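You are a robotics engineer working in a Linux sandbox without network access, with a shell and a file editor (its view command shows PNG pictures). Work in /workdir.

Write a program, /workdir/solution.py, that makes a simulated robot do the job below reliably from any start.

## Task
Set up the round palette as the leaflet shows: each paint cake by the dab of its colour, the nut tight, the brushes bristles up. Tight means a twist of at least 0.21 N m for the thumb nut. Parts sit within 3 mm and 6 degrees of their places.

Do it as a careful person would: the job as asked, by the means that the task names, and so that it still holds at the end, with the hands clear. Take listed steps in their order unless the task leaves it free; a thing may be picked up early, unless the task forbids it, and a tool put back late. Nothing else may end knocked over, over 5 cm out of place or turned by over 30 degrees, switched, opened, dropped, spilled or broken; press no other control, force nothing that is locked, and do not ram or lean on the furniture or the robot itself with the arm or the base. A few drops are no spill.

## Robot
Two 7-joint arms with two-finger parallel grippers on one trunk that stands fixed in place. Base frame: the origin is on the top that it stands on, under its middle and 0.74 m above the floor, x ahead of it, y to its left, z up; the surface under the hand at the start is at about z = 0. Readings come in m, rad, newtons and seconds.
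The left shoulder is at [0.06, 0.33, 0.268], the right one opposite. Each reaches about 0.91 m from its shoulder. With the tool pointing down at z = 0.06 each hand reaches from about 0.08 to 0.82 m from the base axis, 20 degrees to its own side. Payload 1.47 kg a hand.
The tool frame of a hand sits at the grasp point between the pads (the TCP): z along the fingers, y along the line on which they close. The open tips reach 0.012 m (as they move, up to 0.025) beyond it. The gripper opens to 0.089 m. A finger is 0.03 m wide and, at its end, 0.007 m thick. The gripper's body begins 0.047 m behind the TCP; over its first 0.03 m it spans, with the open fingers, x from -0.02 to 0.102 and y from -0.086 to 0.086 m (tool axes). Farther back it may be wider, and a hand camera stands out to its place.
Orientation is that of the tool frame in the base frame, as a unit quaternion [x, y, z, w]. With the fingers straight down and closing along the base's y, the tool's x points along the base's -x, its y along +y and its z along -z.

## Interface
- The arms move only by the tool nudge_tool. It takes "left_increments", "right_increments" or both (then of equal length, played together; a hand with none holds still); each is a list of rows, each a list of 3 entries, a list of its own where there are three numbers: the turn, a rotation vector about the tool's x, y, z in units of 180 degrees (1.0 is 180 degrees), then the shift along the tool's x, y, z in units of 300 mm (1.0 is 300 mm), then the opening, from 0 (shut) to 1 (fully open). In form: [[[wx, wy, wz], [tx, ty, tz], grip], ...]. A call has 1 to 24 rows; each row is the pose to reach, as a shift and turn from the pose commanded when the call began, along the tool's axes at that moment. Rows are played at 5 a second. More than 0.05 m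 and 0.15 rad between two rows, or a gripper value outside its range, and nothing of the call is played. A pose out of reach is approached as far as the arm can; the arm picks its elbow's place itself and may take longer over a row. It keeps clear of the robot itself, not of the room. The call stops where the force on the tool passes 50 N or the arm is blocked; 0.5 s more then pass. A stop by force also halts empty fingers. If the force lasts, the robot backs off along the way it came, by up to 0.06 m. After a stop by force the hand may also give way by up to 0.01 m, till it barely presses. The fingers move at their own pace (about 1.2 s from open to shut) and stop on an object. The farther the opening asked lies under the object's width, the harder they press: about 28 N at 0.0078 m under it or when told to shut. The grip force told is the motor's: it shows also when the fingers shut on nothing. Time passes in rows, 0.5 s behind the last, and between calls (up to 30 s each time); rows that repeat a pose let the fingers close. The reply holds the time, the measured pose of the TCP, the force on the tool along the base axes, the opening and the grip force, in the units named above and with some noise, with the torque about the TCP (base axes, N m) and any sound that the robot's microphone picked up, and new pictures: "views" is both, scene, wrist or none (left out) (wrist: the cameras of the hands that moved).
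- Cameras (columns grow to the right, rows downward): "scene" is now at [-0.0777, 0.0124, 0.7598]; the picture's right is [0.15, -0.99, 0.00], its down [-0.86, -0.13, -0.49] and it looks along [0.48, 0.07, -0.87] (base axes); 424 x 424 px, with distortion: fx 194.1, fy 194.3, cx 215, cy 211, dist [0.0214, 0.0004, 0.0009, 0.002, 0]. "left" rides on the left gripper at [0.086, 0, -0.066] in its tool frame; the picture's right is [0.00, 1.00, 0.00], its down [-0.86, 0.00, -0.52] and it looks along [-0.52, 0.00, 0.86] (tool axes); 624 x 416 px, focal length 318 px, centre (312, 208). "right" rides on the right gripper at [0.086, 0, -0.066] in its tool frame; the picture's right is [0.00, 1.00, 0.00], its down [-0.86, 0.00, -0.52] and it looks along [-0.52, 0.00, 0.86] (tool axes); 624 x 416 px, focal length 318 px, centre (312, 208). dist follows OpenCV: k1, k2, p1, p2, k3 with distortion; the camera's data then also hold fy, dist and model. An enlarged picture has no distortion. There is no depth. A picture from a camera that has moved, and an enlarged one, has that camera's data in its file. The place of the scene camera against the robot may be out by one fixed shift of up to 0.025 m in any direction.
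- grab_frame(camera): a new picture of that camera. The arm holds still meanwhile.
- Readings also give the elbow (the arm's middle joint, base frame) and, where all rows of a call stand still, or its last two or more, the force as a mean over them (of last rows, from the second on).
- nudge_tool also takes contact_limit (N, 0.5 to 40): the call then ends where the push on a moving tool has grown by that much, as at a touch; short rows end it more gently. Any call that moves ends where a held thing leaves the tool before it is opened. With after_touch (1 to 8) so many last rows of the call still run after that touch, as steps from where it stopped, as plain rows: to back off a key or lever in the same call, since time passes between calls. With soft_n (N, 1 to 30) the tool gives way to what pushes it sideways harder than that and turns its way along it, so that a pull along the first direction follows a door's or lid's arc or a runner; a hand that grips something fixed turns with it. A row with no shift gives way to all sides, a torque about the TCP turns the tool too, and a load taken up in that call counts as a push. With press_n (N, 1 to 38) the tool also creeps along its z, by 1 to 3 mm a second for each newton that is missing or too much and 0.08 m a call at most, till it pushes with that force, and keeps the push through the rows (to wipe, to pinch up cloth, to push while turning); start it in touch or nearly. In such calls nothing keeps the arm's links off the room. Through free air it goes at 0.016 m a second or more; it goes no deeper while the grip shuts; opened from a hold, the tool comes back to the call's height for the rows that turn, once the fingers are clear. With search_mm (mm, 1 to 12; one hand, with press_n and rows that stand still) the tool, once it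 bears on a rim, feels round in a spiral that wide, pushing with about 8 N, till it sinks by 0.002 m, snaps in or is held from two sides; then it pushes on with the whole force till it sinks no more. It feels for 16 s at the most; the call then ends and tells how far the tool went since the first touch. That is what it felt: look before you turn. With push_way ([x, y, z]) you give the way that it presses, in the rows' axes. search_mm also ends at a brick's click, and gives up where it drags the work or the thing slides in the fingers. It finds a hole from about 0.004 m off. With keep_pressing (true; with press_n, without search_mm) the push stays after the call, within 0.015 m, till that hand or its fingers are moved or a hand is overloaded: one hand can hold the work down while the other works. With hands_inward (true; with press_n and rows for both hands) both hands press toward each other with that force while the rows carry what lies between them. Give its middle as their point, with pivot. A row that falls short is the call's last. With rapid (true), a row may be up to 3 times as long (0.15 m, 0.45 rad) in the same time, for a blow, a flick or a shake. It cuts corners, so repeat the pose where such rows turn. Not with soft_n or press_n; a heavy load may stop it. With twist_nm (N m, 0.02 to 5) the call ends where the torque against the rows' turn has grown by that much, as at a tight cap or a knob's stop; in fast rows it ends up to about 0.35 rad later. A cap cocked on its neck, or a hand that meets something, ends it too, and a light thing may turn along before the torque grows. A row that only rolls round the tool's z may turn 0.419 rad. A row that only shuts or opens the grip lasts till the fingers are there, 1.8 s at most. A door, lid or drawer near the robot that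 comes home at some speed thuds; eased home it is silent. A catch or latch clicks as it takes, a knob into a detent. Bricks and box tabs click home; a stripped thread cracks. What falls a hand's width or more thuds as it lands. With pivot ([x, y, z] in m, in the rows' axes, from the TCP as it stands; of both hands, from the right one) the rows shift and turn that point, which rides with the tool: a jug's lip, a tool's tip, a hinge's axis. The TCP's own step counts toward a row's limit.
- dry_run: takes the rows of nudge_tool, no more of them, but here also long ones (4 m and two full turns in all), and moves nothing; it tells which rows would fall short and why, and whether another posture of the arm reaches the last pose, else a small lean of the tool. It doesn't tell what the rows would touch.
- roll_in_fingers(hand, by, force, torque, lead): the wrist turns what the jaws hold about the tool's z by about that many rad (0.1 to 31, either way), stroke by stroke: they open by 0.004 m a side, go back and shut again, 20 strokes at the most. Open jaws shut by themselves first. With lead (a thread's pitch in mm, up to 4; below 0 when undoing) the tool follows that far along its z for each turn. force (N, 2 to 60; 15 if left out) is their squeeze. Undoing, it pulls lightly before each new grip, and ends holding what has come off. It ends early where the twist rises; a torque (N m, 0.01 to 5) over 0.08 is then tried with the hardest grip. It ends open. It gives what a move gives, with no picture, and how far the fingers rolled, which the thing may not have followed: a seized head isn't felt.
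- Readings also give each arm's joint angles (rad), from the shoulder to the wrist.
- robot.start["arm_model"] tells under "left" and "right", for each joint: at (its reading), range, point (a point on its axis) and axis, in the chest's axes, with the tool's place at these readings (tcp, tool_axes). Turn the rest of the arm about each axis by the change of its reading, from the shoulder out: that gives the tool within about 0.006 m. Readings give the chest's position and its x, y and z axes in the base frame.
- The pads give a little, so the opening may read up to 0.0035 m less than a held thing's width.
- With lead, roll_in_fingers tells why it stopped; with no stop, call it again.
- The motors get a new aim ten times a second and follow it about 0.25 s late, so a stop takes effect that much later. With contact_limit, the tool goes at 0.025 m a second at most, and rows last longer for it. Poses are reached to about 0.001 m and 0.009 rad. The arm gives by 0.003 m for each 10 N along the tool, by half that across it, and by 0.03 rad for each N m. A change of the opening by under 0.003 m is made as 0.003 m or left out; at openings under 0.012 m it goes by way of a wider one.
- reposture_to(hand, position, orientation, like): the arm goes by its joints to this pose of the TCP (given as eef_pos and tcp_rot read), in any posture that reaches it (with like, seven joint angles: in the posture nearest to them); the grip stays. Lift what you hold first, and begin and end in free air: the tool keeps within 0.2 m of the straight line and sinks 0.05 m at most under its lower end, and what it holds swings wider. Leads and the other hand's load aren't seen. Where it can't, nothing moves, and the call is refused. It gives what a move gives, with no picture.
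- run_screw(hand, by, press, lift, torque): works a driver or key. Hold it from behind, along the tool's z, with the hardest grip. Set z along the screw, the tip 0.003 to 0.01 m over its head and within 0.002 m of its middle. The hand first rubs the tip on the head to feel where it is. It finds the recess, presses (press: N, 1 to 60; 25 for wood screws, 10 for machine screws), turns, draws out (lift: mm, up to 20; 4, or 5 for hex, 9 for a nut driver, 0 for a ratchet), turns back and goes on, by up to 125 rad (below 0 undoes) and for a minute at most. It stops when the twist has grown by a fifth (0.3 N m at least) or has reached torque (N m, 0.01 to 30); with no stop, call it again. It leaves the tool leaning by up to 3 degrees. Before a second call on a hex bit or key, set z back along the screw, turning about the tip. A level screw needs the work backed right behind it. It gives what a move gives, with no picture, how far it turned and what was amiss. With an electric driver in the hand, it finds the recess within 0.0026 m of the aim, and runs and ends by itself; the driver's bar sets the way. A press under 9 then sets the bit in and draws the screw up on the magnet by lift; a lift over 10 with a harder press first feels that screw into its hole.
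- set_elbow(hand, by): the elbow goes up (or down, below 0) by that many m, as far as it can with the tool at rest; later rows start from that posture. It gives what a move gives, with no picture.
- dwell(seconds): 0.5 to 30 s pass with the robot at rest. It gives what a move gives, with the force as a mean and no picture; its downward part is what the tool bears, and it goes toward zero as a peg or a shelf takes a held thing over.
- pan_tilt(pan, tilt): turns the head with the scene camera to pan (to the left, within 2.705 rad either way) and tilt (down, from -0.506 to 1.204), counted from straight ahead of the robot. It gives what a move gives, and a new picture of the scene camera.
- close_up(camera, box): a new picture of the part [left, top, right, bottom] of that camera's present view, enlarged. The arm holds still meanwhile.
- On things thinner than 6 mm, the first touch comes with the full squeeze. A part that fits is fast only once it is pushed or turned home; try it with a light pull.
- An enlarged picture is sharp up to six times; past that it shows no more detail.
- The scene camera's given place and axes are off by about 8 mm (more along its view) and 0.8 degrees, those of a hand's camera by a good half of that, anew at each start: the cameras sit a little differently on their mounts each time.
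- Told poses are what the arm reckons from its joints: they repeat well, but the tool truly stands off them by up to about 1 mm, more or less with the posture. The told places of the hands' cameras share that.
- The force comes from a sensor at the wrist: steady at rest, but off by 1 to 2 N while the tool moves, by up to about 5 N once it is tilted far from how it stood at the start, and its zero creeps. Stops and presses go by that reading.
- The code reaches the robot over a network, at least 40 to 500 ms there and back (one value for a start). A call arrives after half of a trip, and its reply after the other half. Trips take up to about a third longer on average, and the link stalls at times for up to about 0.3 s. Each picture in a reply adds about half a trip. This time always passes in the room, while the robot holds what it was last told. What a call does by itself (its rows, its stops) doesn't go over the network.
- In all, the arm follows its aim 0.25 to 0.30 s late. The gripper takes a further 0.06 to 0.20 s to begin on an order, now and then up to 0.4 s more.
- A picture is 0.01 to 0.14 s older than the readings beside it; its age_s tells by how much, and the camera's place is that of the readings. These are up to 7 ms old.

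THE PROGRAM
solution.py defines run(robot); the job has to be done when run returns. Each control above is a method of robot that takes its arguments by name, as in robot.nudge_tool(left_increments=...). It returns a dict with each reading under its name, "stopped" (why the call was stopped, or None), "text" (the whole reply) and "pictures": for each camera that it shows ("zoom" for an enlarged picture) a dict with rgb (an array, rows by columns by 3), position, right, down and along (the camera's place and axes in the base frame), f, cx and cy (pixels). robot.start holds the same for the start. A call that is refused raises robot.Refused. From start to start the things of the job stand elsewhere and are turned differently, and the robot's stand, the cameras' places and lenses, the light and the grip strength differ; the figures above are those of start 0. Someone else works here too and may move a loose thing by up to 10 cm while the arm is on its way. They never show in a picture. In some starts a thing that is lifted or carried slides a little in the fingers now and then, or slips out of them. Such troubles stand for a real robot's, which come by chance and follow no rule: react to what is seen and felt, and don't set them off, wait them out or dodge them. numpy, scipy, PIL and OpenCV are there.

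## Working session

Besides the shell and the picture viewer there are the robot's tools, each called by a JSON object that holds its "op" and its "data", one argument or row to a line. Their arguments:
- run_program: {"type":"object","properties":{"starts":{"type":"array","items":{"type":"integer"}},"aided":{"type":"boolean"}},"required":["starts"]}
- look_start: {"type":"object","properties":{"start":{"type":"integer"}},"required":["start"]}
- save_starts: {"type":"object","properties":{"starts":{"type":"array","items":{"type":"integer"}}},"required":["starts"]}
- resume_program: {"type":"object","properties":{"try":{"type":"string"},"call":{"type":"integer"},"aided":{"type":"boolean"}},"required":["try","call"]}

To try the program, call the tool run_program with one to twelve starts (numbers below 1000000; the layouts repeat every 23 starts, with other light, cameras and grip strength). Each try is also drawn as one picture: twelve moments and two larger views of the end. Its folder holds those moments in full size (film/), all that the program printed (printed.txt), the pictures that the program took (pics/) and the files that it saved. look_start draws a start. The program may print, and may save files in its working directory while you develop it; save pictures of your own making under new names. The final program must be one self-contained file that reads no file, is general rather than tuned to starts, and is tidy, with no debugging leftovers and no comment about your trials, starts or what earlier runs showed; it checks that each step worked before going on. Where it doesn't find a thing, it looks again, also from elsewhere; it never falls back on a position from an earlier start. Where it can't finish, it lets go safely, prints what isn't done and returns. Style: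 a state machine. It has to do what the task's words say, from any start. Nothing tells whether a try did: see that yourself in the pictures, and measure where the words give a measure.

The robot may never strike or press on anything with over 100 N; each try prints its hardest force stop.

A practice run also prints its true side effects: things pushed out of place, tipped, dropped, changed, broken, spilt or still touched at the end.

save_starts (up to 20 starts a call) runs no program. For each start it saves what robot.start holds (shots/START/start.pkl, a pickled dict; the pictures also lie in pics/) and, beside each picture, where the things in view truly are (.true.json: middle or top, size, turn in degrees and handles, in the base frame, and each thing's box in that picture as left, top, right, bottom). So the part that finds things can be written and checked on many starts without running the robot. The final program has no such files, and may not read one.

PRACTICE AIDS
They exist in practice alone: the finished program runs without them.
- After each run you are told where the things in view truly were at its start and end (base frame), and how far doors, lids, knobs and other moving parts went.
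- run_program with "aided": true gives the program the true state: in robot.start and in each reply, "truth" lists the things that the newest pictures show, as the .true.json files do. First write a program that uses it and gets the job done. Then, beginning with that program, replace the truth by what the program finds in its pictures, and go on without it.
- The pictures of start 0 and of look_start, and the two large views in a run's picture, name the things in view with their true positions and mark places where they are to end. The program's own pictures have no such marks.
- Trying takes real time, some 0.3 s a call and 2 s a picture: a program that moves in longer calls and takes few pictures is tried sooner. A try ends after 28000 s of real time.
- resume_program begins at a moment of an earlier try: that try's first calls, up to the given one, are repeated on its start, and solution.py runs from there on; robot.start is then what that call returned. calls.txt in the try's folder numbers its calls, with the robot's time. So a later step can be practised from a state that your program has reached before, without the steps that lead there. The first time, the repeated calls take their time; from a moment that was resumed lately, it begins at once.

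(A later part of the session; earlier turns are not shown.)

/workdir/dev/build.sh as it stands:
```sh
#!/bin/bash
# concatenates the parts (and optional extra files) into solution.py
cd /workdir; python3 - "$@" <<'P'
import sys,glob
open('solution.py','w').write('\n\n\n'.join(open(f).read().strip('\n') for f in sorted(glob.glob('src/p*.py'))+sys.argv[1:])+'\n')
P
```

```bash
cd /workdir; cat src/p2_arm.py src/p3_room.py
```

```text
# ---------------------------------------------------------------------------------------------
# The robot
# ---------------------------------------------------------------------------------------------

FULL_OPENING = 0.0888
FINGER_HALF_WIDTH = 0.015
ELBOW_FOLD = 3.1            # beyond this angle the forearm comes too near the upper arm
FINGERS_DOWN = OVERTURNED
CAMERA_MOUNT = frame((0.0863, 0, -0.0664), (0, -0.5435, 0)) @ yawed(np.pi / 2)
# The robot's body as balls (x, y, z, radius): in the tool frame, under a shoulder, in the base frame.
GRIPPER_BODY = np.array([
    *[(0, y, -0.068, 0.023) for y in (-0.03, -0.01, 0.01, 0.03)],
    (0, -0.02, -0.1, 0.032), (0, 0.02, -0.1, 0.032),
    (0, 0, -0.135, 0.046), (0, 0, -0.17, 0.048), (0, 0, -0.21, 0.042), (0, 0, -0.25, 0.042),
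    (-0.046, 0, -0.092, 0.02), (-0.046, 0, -0.115, 0.02),
    (0.094, 0, -0.08, 0.021), (0.072, 0, -0.103, 0.009), (0.055, 0, -0.115, 0.009)])
COLUMN = np.array([(0, 0, -0.01, 0.066), (0, 0, 0.04, 0.052), (0, 0, 0.09, 0.05), (0, 0, 0.14, 0.05),
                   (0, 0, 0.19, 0.055), (-0.06, 0, 0.03, 0.033)])
MAST = np.array([(0, 0, 0.02, 0.03), (0, 0, 0.06, 0.025), (0, 0, 0.1, 0.022), (-0.04, 0, 0.12, 0.025)]
                + [(-0.14 * (z - 0.12), 0, z, 0.022) for z in np.arange(0.14, 0.72, 0.03)]
                + [(-0.08, 0, 0.76, 0.08)])


def fingertip(opening):
    """How far the tips reach beyond the TCP; the fingers swing on parallel links."""
    return np.sqrt(0.055 ** 2 - (opening / 2 - 0.0089) ** 2) - 0.030


def finger_balls(opening):
    """The fingers and their links, as balls in the tool frame."""
    tip, half = fingertip(opening), opening / 2
    joint = np.array([0, half + 0.010, tip - 0.045, 0.013])
    knuckle = np.array([0, 0.045 + 0.355 * opening, -0.04 - 0.4 * opening, 0.012])
    one = np.array([(x, half + 0.0035, tip - z, 0.0035)
                    for x in np.linspace(-0.0125, 0.0125, 5) for z in (0.003, 0.011)]
                   + [(x, half + 0.007, tip - z, 0.0075)
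                      for x in (-0.008, 0.008) for z in (0.022, 0.034)]
                   + [joint, (joint + knuckle) / 2, knuckle])
    return np.vstack([one, one * [1, -1, 1, 1]])


def hand_balls(opening):
    return np.vstack([finger_balls(opening), GRIPPER_BODY])


class Link:
    """The line to the robot; it keeps the newest readings."""

    def __init__(self, robot):
        self.robot = robot
        self.readings = dict(robot.start)

    def call(self, control, **arguments):
        try:
            reply = getattr(self.robot, control)(**arguments)
        except self.robot.Refused as refusal:
            raise NoWay(f"{control} was refused: {refusal}") from refusal
        self.readings.update(reply)
        return reply


class Arm:
    """Kinematics and moves of one arm, and what its hand holds."""

    def __init__(self, link, side):
        self.link, self.side = link, side
        model = link.readings["arm_model"][side]
        chest = np.array(link.readings["chest position"])
        self.zero = np.array(model["at"])
        self.low, self.high = np.array(model["range"]).T
        self.high[3] = min(self.high[3], ELBOW_FOLD)
        self.points = np.array(model["point"]) + chest
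        self.axes = unit(np.array(model["axis"]))
        self.flange = frame(np.array(model["tcp"]) + chest,
                            Rotation.from_matrix(np.array(model["tool_axes"]).T).as_rotvec())
        self.shoulder = self.points[1]
        self.outward = np.sign(self.shoulder[1])
        self.column = COLUMN + [*self.shoulder[:2], 0, 0]
        self.aim = self.pose                # the pose last commanded
        self.grip = self.opening            # the opening last commanded
        self.mount_shifts = []              # of the camera's told place from CAMERA_MOUNT
        self.camera_error = np.eye(4)       # of the camera's true pose from the told one
        self.mat_colour = None              # as that camera sees it
        self.load = None                    # the part in the fingers
        self.hold = None                    # its pose in the tool frame
        self.at_rest = self.keep_out()      # where the arm stands while the other one works

    def reading(self, name):
        return self.link.readings[f"{self.side}_{name}"]

    @property
    def pose(self):
        return frame(self.reading("eef_pos"), Rotation.from_quat(self.reading("tcp_rot")).as_rotvec())

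    @property
    def joints(self):
        return np.array(self.reading("joint angles"))

    @property
    def opening(self):
        return self.reading("width")

    def forward(self, postures):
        """Tool poses, and points on and directions of the joint axes, for postures (n, 7)."""
        turns = frame(turn=(postures - self.zero)[..., None] * self.axes)
        turns[..., :3, 3] = self.points - np.einsum("njab,jb->nja", turns[..., :3, :3], self.points)
        chain = turns.copy()
        for joint in range(1, 7):
            chain[:, joint] = chain[:, joint - 1] @ turns[:, joint]
        axes = np.einsum("njab,jb->nja", chain[..., :3, :3], self.axes)
        points = np.einsum("njab,jb->nja", chain[..., :3, :3], self.points) + chain[..., :3, 3]
        return chain[:, -1] @ self.flange, points, axes

    def solve(self, poses, seeds, steps=12):
        """Postures near the seeds that reach the poses, and which of them do."""
        postures = np.array(seeds, float)
        for _ in range(steps):
            tools, points, axes = self.forward(postures)
            error = np.c_[poses[:, :3, 3] - tools[:, :3, 3],
                          0.3 * turn_of(poses[:, :3, :3] @ np.swapaxes(tools[:, :3, :3], 1, 2))]
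            columns = np.concatenate([np.cross(axes, tools[:, None, :3, 3] - points), 0.3 * axes], -1)
            free = np.ones_like(postures)
            for _ in range(2):
                usable = columns * free[..., None]
                gram = np.swapaxes(usable, 1, 2) @ usable + 2e-4 * np.eye(6)
                change = (usable @ np.linalg.solve(gram, error[..., None]))[..., 0]
                free *= ~(((postures <= self.low + 0.06) & (change < 0))
                          | ((postures >= self.high - 0.06) & (change > 0)))
            change /= np.maximum(np.abs(change).max(1, keepdims=True) / 0.5, 1)
            postures = np.clip(postures + change, self.low + 0.06, self.high - 0.06)
        return postures, norm(error) < 0.002

    def postures_for(self, poses):
        """Elbow-up postures for the poses: (indices of the poses, postures)."""
        swings = np.array([(0, 0), (0.9, 0), (-0.9, 0), (0, 1.6), (0, -1.6), (0, 2.8), (0, -2.8)])
        index = np.repeat(np.arange(len(poses)), len(swings))
        elbow, wrist = np.tile(swings, (len(poses), 1)).T
        toward = poses[index, :3, 3] - 0.2 * poses[index, :3, 2] - self.shoulder
        bearing = np.arctan2(toward[:, 1], toward[:, 0]) * self.axes[0, 2]
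        seeds = np.tile([0, -0.1, 0, 2.1, 0, 1.0, 0], (len(index), 1))
        seeds[:, 0], seeds[:, 2], seeds[:, 4] = bearing - 0.8 * elbow, elbow, wrist
        tools, _, axes = self.forward(seeds)
        across, wanted = tools[:, :3, 0], poses[index, :3, 0]
        seeds[:, 6] = np.arctan2(np.sum(np.cross(across, wanted) * axes[:, 6], 1),
                                 np.sum(across * wanted, 1))
        postures, reached = self.solve(poses[index], np.clip(seeds, self.low + 0.1, self.high - 0.1), 25)
        return index[reached], postures[reached]

    def strain(self, postures):
        """How awkward the postures are: twisted, stretched, bent back or near a joint's stop."""
        room = np.minimum(postures - self.low, self.high - postures)
        return (0.5 * postures[:, 2] ** 2 + 0.12 * postures[:, 4] ** 2
                + 6 * (np.maximum(0.35 - room, 0) ** 2).sum(1)
                + 3 * np.maximum(0.7 - postures[:, 3], 0) + 1.5 * np.maximum(0.2 - postures[:, 5], 0))

    def shape(self, postures):
        """Tool poses, and the upper arm and the forearm as balls."""
        tools, points, axes = self.forward(postures)
        shoulder, bend, elbow, wrist = (points[:, joint] for joint in (1, 2, 3, 4))
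        along = axes[:, 4] * np.sum((wrist - elbow) * axes[:, 4], 1, keepdims=True)

        def balls(*entries):
            return np.stack([np.c_[centre, np.full(len(centre), size)] for centre, size in entries], 1)

        upper = balls(*[(shoulder + share * (bend - shoulder) + side * axes[:, 1], 0.05)
                        for share in (0, 0.25) for side in (-0.045, 0.045)],
                      *[(shoulder + share * (bend - shoulder), 0.055) for share in (0.5, 0.75)],
                      *[(elbow + side * axes[:, 3], 0.05) for side in (-0.045, 0.045)])
        lower = balls(*[(wrist - share * along, 0.05) for share in (0.8, 0.6, 0.4, 0.2)],
                      *[(wrist + side * axes[:, 5], 0.042) for side in (-0.025, 0.025)])
        return tools, upper, lower

    def balls(self):
        """The whole arm as it stands."""
        _, upper, lower = self.shape(self.joints[None])
        return np.vstack([self.column, upper[0], lower[0], carried(self.pose, hand_balls(self.opening))])

    def keep_out(self):
        """The room that the robot keeps free round this arm; more round the links that move."""
        balls = np.vstack([self.balls(), carried(self.pose, self.burden())])
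        balls[len(self.column):, 3] += 0.015
        return balls

    def burden(self):
        """The hand and what it holds, as balls in the tool frame."""
        balls = hand_balls(self.opening)
        return np.vstack([balls, balls_of(self.load.kind, self.hold)]) if self.load else balls

    def lowest(self):
        """Height of the lowest point of the hand and of what it holds."""
        balls = carried(self.pose, self.burden())
        return (balls[:, 2] - balls[:, 3]).min()

    def is_gripping(self):
        """Whether something keeps the fingers from the opening that they were told."""
        return self.opening > self.grip + 0.0025

    def _play(self, poses, **options):
        steps = inverse(self.aim) @ poses
        grip = float(np.clip(self.grip / FULL_OPENING, 0, 1))
        rows = [[(turn_of(step) / np.pi).tolist(), (step[:3, 3] / 0.3).tolist(), grip] for step in steps]
        reply = self.link.call("nudge_tool", **{f"{self.side}_increments": rows}, **options)
        shortfalls = (f"{key}: {reply[key]}" for key in reply if "out of reach" in key)
        return reply["stopped"] or next(shortfalls, None)

    def _resync(self):
        lag = inverse(self.aim) @ self.pose
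        if norm(lag[:3, 3]) > 0.003 or norm(turn_of(lag)) > 0.03:
            self.aim = self.pose

    def glide(self, goal, stride=0.035, **options):
        """Moves the tool straight to goal. Returns why it was stopped, if it was."""
        start = self.aim
        way = goal[:3, 3] - start[:3, 3]
        count = int(np.ceil(max(norm(way) / stride, norm(turn_of(inverse(start) @ goal)) / 0.12, 1)))
        poses = between(start, goal, np.arange(1, count + 1) / count)
        stopped = None
        for first in range(0, count, 24):
            stopped = self._play(poses[first:first + 24], **options)
            self.aim = poses[first:first + 24][-1]
            if stopped:
                share = (self.pose[:3, 3] - start[:3, 3]) @ way / max(way @ way, 1e-9)
                self.aim = between(start, goal, [share])[0]
                break
        self._resync()
        return stopped

    def rise(self, height, **options):
        return self.glide(moved(self.aim, height * UP), **options)

    def set_opening(self, opening):
        self.grip = opening
        self._play(self.aim[None])

    def press_down(self, force, **options):
        down = (-self.aim[2, :3]).tolist()
        self._play(np.stack([self.aim] * 2), press_n=force, push_way=down, **options)
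        self.aim = self.pose

    def swing(self, posture, goal=None, halvings=3):
        """Goes by the joints to that posture, or to goal in the like of it; by halves if refused."""
        goal = self.forward(posture[None])[0][0] if goal is None else goal
        try:
            reply = self.link.call("reposture_to", hand=self.side, position=goal[:3, 3].tolist(),
                                   orientation=Rotation.from_matrix(goal[:3, :3]).as_quat().tolist(),
                                   like=posture.tolist())
        except NoWay:
            if not halvings or not self.load:
                raise
            self.swing((self.joints + posture) / 2, None, halvings - 1)
            self.swing(posture, goal, halvings - 1)
            return
        self.aim = goal
        self._resync()
        if reply["stopped"]:
            raise Setback(f"the {self.side} arm was stopped on its way: {reply['stopped']}")

    def roll(self, angle, **options):
        """Screws on what is between the jaws. Returns the reply."""
        reply = self.link.call("roll_in_fingers", hand=self.side, by=angle, **options)
        self.aim, self.grip = self.pose, self.opening
        return reply


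# ---------------------------------------------------------------------------------------------
# The room and the ways through it
# ---------------------------------------------------------------------------------------------

HOVER_MARGIN, OWN_MARGIN = 0.03, 0.028      # least gaps at rest: to the room and to the robot
TRAVEL_MARGIN, TRAVEL_FLOOR = 0.05, POST_TOP + 0.003
FUNNEL = 0.06               # the margin's growth with each rad that a way leads from a tight end
LOADED_SWING = 1.2          # the most that a joint turns at one go while the hand is loaded
TUCKED = (-1.15, 0, 2.2, 0, 2.1)        # joints 2 to 6 with the hand drawn up to the shoulder
EASY_REACH = 0.41           # at this distance from its shoulder a hand can lean every way
UNSURVEYED = (Solid(frame((0.4, 0, 0)), (1.2, 1.5), LEAFLET_HEIGHT - 0.01),
              Solid(frame((1.14, 0, 0)), (0.5, 1.5), 1.5))


@dataclass
class Descent:
    """A way down to one of several poses."""
    cost: float
    index: int
    top: np.ndarray         # the pose that it starts from
    posture: np.ndarray


def waypoints(arm, ends):
    """Postures by which a way between the ends may lead: over or beside the straight way, or tucked."""
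    line = np.linspace(*ends, 5)
    tools = arm.forward(line)[0]
    tools[:, :3, 3] = np.linspace(*tools[[0, -1], :3, 3], len(line))
    outward = unit((tools[:, :3, 3] - arm.shoulder) * [1, 1, 0])
    detours = np.concatenate([moved(tools, rise * UP + push * outward)
                              for rise in (0, 0.05, 0.11, 0.2, 0.3) for push in (0, 0.1, -0.1)])
    vias, reached = arm.solve(detours, np.tile(line, (len(detours) // len(line), 1)), 20)
    tucked = np.c_[line[:, 0], np.tile(TUCKED, (len(line), 1)), line[:, 6]]
    return np.vstack([vias[reached], tucked, (tucked + line) / 2])


def shortest_path(nodes, is_open):
    """The indices of the postures on a short open way from the first to the second, or None."""
    steps = nodes[:, None] - nodes
    lengths = 0.8 + np.abs(steps).max(-1) + 0.5 * norm(steps) + 0.3 * norm(steps[..., :6]) ** 2
    checked = set()
    for _ in range(300):
        distances, before = dijkstra(lengths, indices=0, return_predecessors=True)
        if np.isinf(distances[1]):
            break
        path = [1]
        while path[0] != 0:
            path.insert(0, before[path[0]])
        for leg in zip(path, path[1:]):
            if leg not in checked and not is_open(*nodes[list(leg)]):
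                lengths[leg] = np.inf
                break
            checked.add(leg)
        else:
            return path
    return None


class Room:
    """What the arms have to keep clear of, and how they get about."""

    def __init__(self, arms):
        self.arms = arms
        self.fixtures = list(UNSURVEYED)
        self.clutter = []
        self.mat = None         # the mat's outline
        self.dish = None
        self.parts = []
        self.shunned = []

    def other(self, arm):
        return next(other for other in self.arms if other is not arm)

    def place_dish(self, pose):
        self.dish = pose
        for part in self.parts:
            if part.seat is not None:
                part.pose = pose @ part.seat

    def note(self, part, sighting):
        """Takes down where a loose part was seen, or with None that it was missed."""
        part.merit = sighting.merit if sighting else 0.0
        if sighting:
            part.pose = sighting.pose
            if part.kind is BRUSH and not part.upset:
                part.rest = rest_under(part.pose)
            self.clutter = [solid for solid in self.clutter if solid.distance(part.pose[:3, 3]) > 0]

    def loose(self):
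        """The parts that are neither in place nor in a hand."""
        return [part for part in self.parts
                if part.seat is None and all(part is not arm.load for arm in self.arms)]

    def mat_margin(self, point):
        """How far the point lies within the mat's outline."""
        return cv2.pointPolygonTest(self.mat, point[:2].tolist(), True)

    def is_on_mat(self, point, margin=0.0):
        """Whether the point lies over the mat, and beside the dish and the fixtures."""
        return (self.mat_margin(point) > margin
                and norm(point[:2] - self.dish[:2, 3]) > DISH_RADIUS + margin
                and nearest(self.fixtures, point) > margin)

    def free_spots(self, arm, without):
        """A few places on the mat, in the arm's easy reach, that are far from everything."""
        grid = np.meshgrid(np.arange(0.2, 0.56, 0.03), np.arange(-0.1, 0.6, 0.03) * arm.outward, [0])
        points = np.stack(grid, -1).reshape(-1, 3)
        points = points[[self.is_on_mat(point, 0.04) for point in points]]
        gaps = nearest(self.solids(without), points, 0.1)
        reaches = norm(points[:, :2] - arm.shoulder[:2])
        return points[np.argsort(0.4 * np.abs(reaches - EASY_REACH) - gaps)[:12:4]]

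    def uprights(self, without=None):
        """Everything that stands out from the table and from the dish's floor."""
        held = [arm.load for arm in self.arms]
        solids = [solid_of(part.kind, part.pose) for part in self.parts
                  if part.merit and part is not without and part not in held]
        return solids + ([] if self.dish is None else [self.post()]) + self.clutter + self.fixtures

    def look_alikes(self, colour):
        """The known things that may show that colour."""
        parts = [part for part in self.parts if part.merit
                 and (part.kind is BRUSH or colour_gap(COLOURS[part.colour], colour) < 0.5)]
        return [self.post(), *self.fixtures, *(solid_of(part.kind, part.pose, 0.002) for part in parts)]

    def solids(self, without=None):
        solids = self.uprights(without) + [part.rest for part in self.parts if part.rest]
        if self.dish is not None:
            solids += [Solid(self.dish, DISH_RADIUS, DISH_FLOOR), *self.wells()]
        return solids

    def post(self):
        return Solid(self.dish, POST_HALF * 1.4, POST_TOP)

    def wells(self):
        return [Solid(well, WELL_RADIUS, WELL_RIM) for well in self.dish @ frame(SPOKES * WELL_RING)]

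    def clearance(self, balls, without=None):
        """Least gap between each set of balls (..., n, 4) and the table with all on it."""
        gaps = np.minimum(nearest(self.solids(without), balls[..., :3], 0.12), balls[..., 2])
        return (gaps - balls[..., 3]).min(-1)

    def freedom(self, arm, postures, burden, without=None):
        """For each posture: the least gap to the room, and that to the robot itself.

        The robot guards itself as though its fingers were wide open.
        """
        tools, upper, lower = arm.shape(postures)
        hand = carried(tools, np.vstack([burden, finger_balls(FULL_OPENING)]))
        outer = np.concatenate([hand, lower], 1)
        other = self.other(arm)
        guarded = np.vstack([MAST, other.keep_out() if other.load else other.at_rest])
        whole = np.concatenate([outer, upper], 1)
        return (self.clearance(np.concatenate([hand[:, :len(burden)], lower, upper[:, 4:]], 1), without),
                np.minimum.reduce([ball_gap(whole, guarded), ball_gap(outer, arm.column),
                                   ball_gap(outer, upper[:, :4]), ball_gap(hand, upper)]))

    def shun(self, arm, pose):
        """Notes a tool pose that has led to trouble; the like of it is chosen less readily."""
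        self.shunned.append((arm, pose))

    def dislike(self, arm, poses, gap, own_gap):
        """The cost of tool poses: for tight quarters, reaching across, leaning jaws and past trouble."""
        costs = 40 * np.maximum(0.02 - gap, 0) + 60 * np.maximum(0.055 - own_gap, 0)
        costs += 2 * np.maximum(-arm.outward * poses[:, 1, 3], 0) + 3 * np.abs(poses[:, 2, 1])
        for pose in (pose for whose, pose in self.shunned if whose is arm):
            steps = inverse(pose) @ poses
            costs += 3 * np.exp(-(norm(steps[:, :3, 3]) / 0.04) ** 2 - (norm(turn_of(steps)) / 0.4) ** 2)
        return costs

    def stances(self, arm, poses, burden, margin, without=None):
        """The ways to put the tool at the poses: (indices of the poses, postures, costs)."""
        roomy = np.flatnonzero(self.clearance(carried(poses, burden), without) > margin)
        if not len(roomy):
            return roomy, np.zeros((0, 7)), np.zeros(0)
        index, postures = arm.postures_for(poses[roomy])
        if not len(index):
            return index, postures, np.zeros(0)
        gap, own_gap = self.freedom(arm, postures, burden, without)
        costs = arm.strain(postures) + self.dislike(arm, poses[roomy[index]], gap, own_gap)
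        good = (gap > margin) & (own_gap > OWN_MARGIN)
        return roomy[index[good]], postures[good], costs[good]

    def finger_room(self, poses, opening, part):
        """The gap beside the fingers as they come down to the poses; below 0 if they hit."""
        fingers = finger_balls(opening)
        lowest, *higher = (self.clearance(carried(moved(poses, rise * UP), fingers), part)
                           for rise in (0, 0.005, 0.02, 0.04))
        return np.where(lowest > -0.001, np.min(higher, 0), -1)

    def descents(self, arm, poses, rise, opening, part):
        """The ways to bring the hand down to the poses from rise above them, cheapest first."""
        gaps = self.finger_room(poses, opening, part) if len(poses) else np.zeros(0)
        roomy = np.flatnonzero(gaps > 0.002)
        if not len(roomy):
            return []
        body = np.vstack([finger_balls(opening).reshape(2, -1, 4)[:, -3:].reshape(-1, 4), GRIPPER_BODY])
        index, postures, costs = self.stances(arm, poses[roomy], body, 0.003, part)
        if not len(index):
            return []
        index = roomy[index]
        tops = moved(poses[index], rise * UP)
        postures, reached = arm.solve(tops, postures)
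        gap, own_gap = self.freedom(arm, postures, body)
        costs += 0.5 * arm.strain(postures) + self.dislike(arm, tops, gap, own_gap)
        costs += 500 * np.maximum(0.0055 - gaps[index], 0)
        return [Descent(costs[way], index[way], tops[way], postures[way]) for way in np.argsort(costs)
                if reached[way] and gap[way] > 0.003 and own_gap[way] > OWN_MARGIN]

    def route(self, arm, goal):
        """Postures that lead from where the arm stands to goal, clear of everything."""
        burden = arm.burden()

        def lowest(postures):
            return (apply(arm.forward(postures)[0], burden[:, :3])[..., 2] - burden[:, 3]).min(1)

        ends = np.stack([arm.joints, goal])
        gap, own_gap = self.freedom(arm, ends, burden)
        own_margin = min(0.045, own_gap.min() - 0.003)
        floor = min(TRAVEL_FLOOR, lowest(ends).min() - 0.003)

        def is_clear(postures):
            gaps, own_gaps = self.freedom(arm, postures, burden)
            funnels = gap - 0.003 + FUNNEL * np.abs(postures[:, None] - ends).max(-1)
            margins = funnels.min(1, initial=TRAVEL_MARGIN)
            return (gaps > margins) & (own_gaps > own_margin) & (lowest(postures) > floor)

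        def is_open(start, end):
            turns = np.abs(end - start)
            way = np.linspace(start, end, 3 + int(turns[:6].sum() / 0.06 + turns[6] / 0.2))
            places = arm.forward(way)[0][:, :3, 3]
            stray = norm(places - np.linspace(places[0], places[-1], len(way))).max()
            sag = min(places[0, 2], places[-1, 2]) - places[:, 2].min()
            return stray < 0.15 and sag < 0.035 and is_clear(way).all()

        if is_open(*ends):
            return ends[1:]
        vias = waypoints(arm, ends)
        nodes = np.vstack([ends, vias[is_clear(vias)]])
        path = shortest_path(nodes, is_open)
        if path is None:
            raise NoWay(f"the {arm.side} arm has no clear way")
        return nodes[path[1:]]

    def travel(self, arm, pose, posture):
        """Takes the tool to pose, with the arm in that posture."""
        corners = [arm.joints, *self.route(arm, posture)]
        stride = LOADED_SWING if arm.load else np.inf
        route = np.vstack([np.linspace(start, end, 2 + int(np.abs(end - start).max() / stride))[1:]
                           for start, end in zip(corners, corners[1:])])
        for via in route[:-1]:
            arm.swing(via)
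        arm.swing(posture, pose)

    def travel_by_any(self, arm, ways):
        """Takes the arm to the top of the first of the descents that it can get to."""
        tried = []
        for way in ways:
            if way.index not in tried and len(tried) < 6:
                try:
                    self.travel(arm, way.top, way.posture)
                    return way
                except NoWay:
                    tried.append(way.index)
                    self.shun(arm, way.top)
        raise NoWay(f"the {arm.side} arm cannot get to where it is wanted")

    def travel_to_any(self, arm, poses, costs):
        """Takes the tool to the handiest of the poses."""
        index, postures, strains = self.stances(arm, poses, arm.burden(), HOVER_MARGIN)
        totals = costs[index] + strains + 0.4 * np.abs(postures - arm.joints).max(1, initial=0)
        self.travel_by_any(arm, [Descent(totals[way], index[way], poses[index[way]], postures[way])
                                 for way in np.argsort(totals)])

    def park(self, arm):
        """Takes the arm up and aside, out of the way of the other one."""
        spot = arm.shoulder * [1, 1, 0] + (0.17, 0.33 * arm.outward, 0.37)
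        if norm(arm.pose[:3, 3] - spot) > 0.02:
            self.travel_to_any(arm, moved(yawed(round_trip(6)) @ FINGERS_DOWN, spot), np.zeros(6))
        arm.at_rest = arm.keep_out()

    def make_way_for(self, arm):
        """Parks the other arm, unless that one holds something."""
        if not self.other(arm).load:
            self.park(self.other(arm))
```

```bash
cd /workdir; sed -i 's/\btrials\b/nudged/g' src/p6b_seek.py; grep -n "nudged" src/p6b_seek.py; bash dev/build.sh; python3 dev/lint.py 105 | grep -v "UNUSED def\|_eye"; md5sum solution.py; cp solution.py /tmp/final_v1.py
```

```text
73:        nudged = poses[:, None] @ middle @ frame(shifts, turns / lever) @ inverse(middle)
74:        scores = coverage(redrawn_views, kind, nudged.reshape(-1, 4, 4))[0].reshape(len(poses), -1)
75:        poses = nudged[np.arange(len(poses)), scores.argmax(1)]
lines 2374 triple blanks 0
a43544cd47e7f07bdc9a4339546d18e7  solution.py
```

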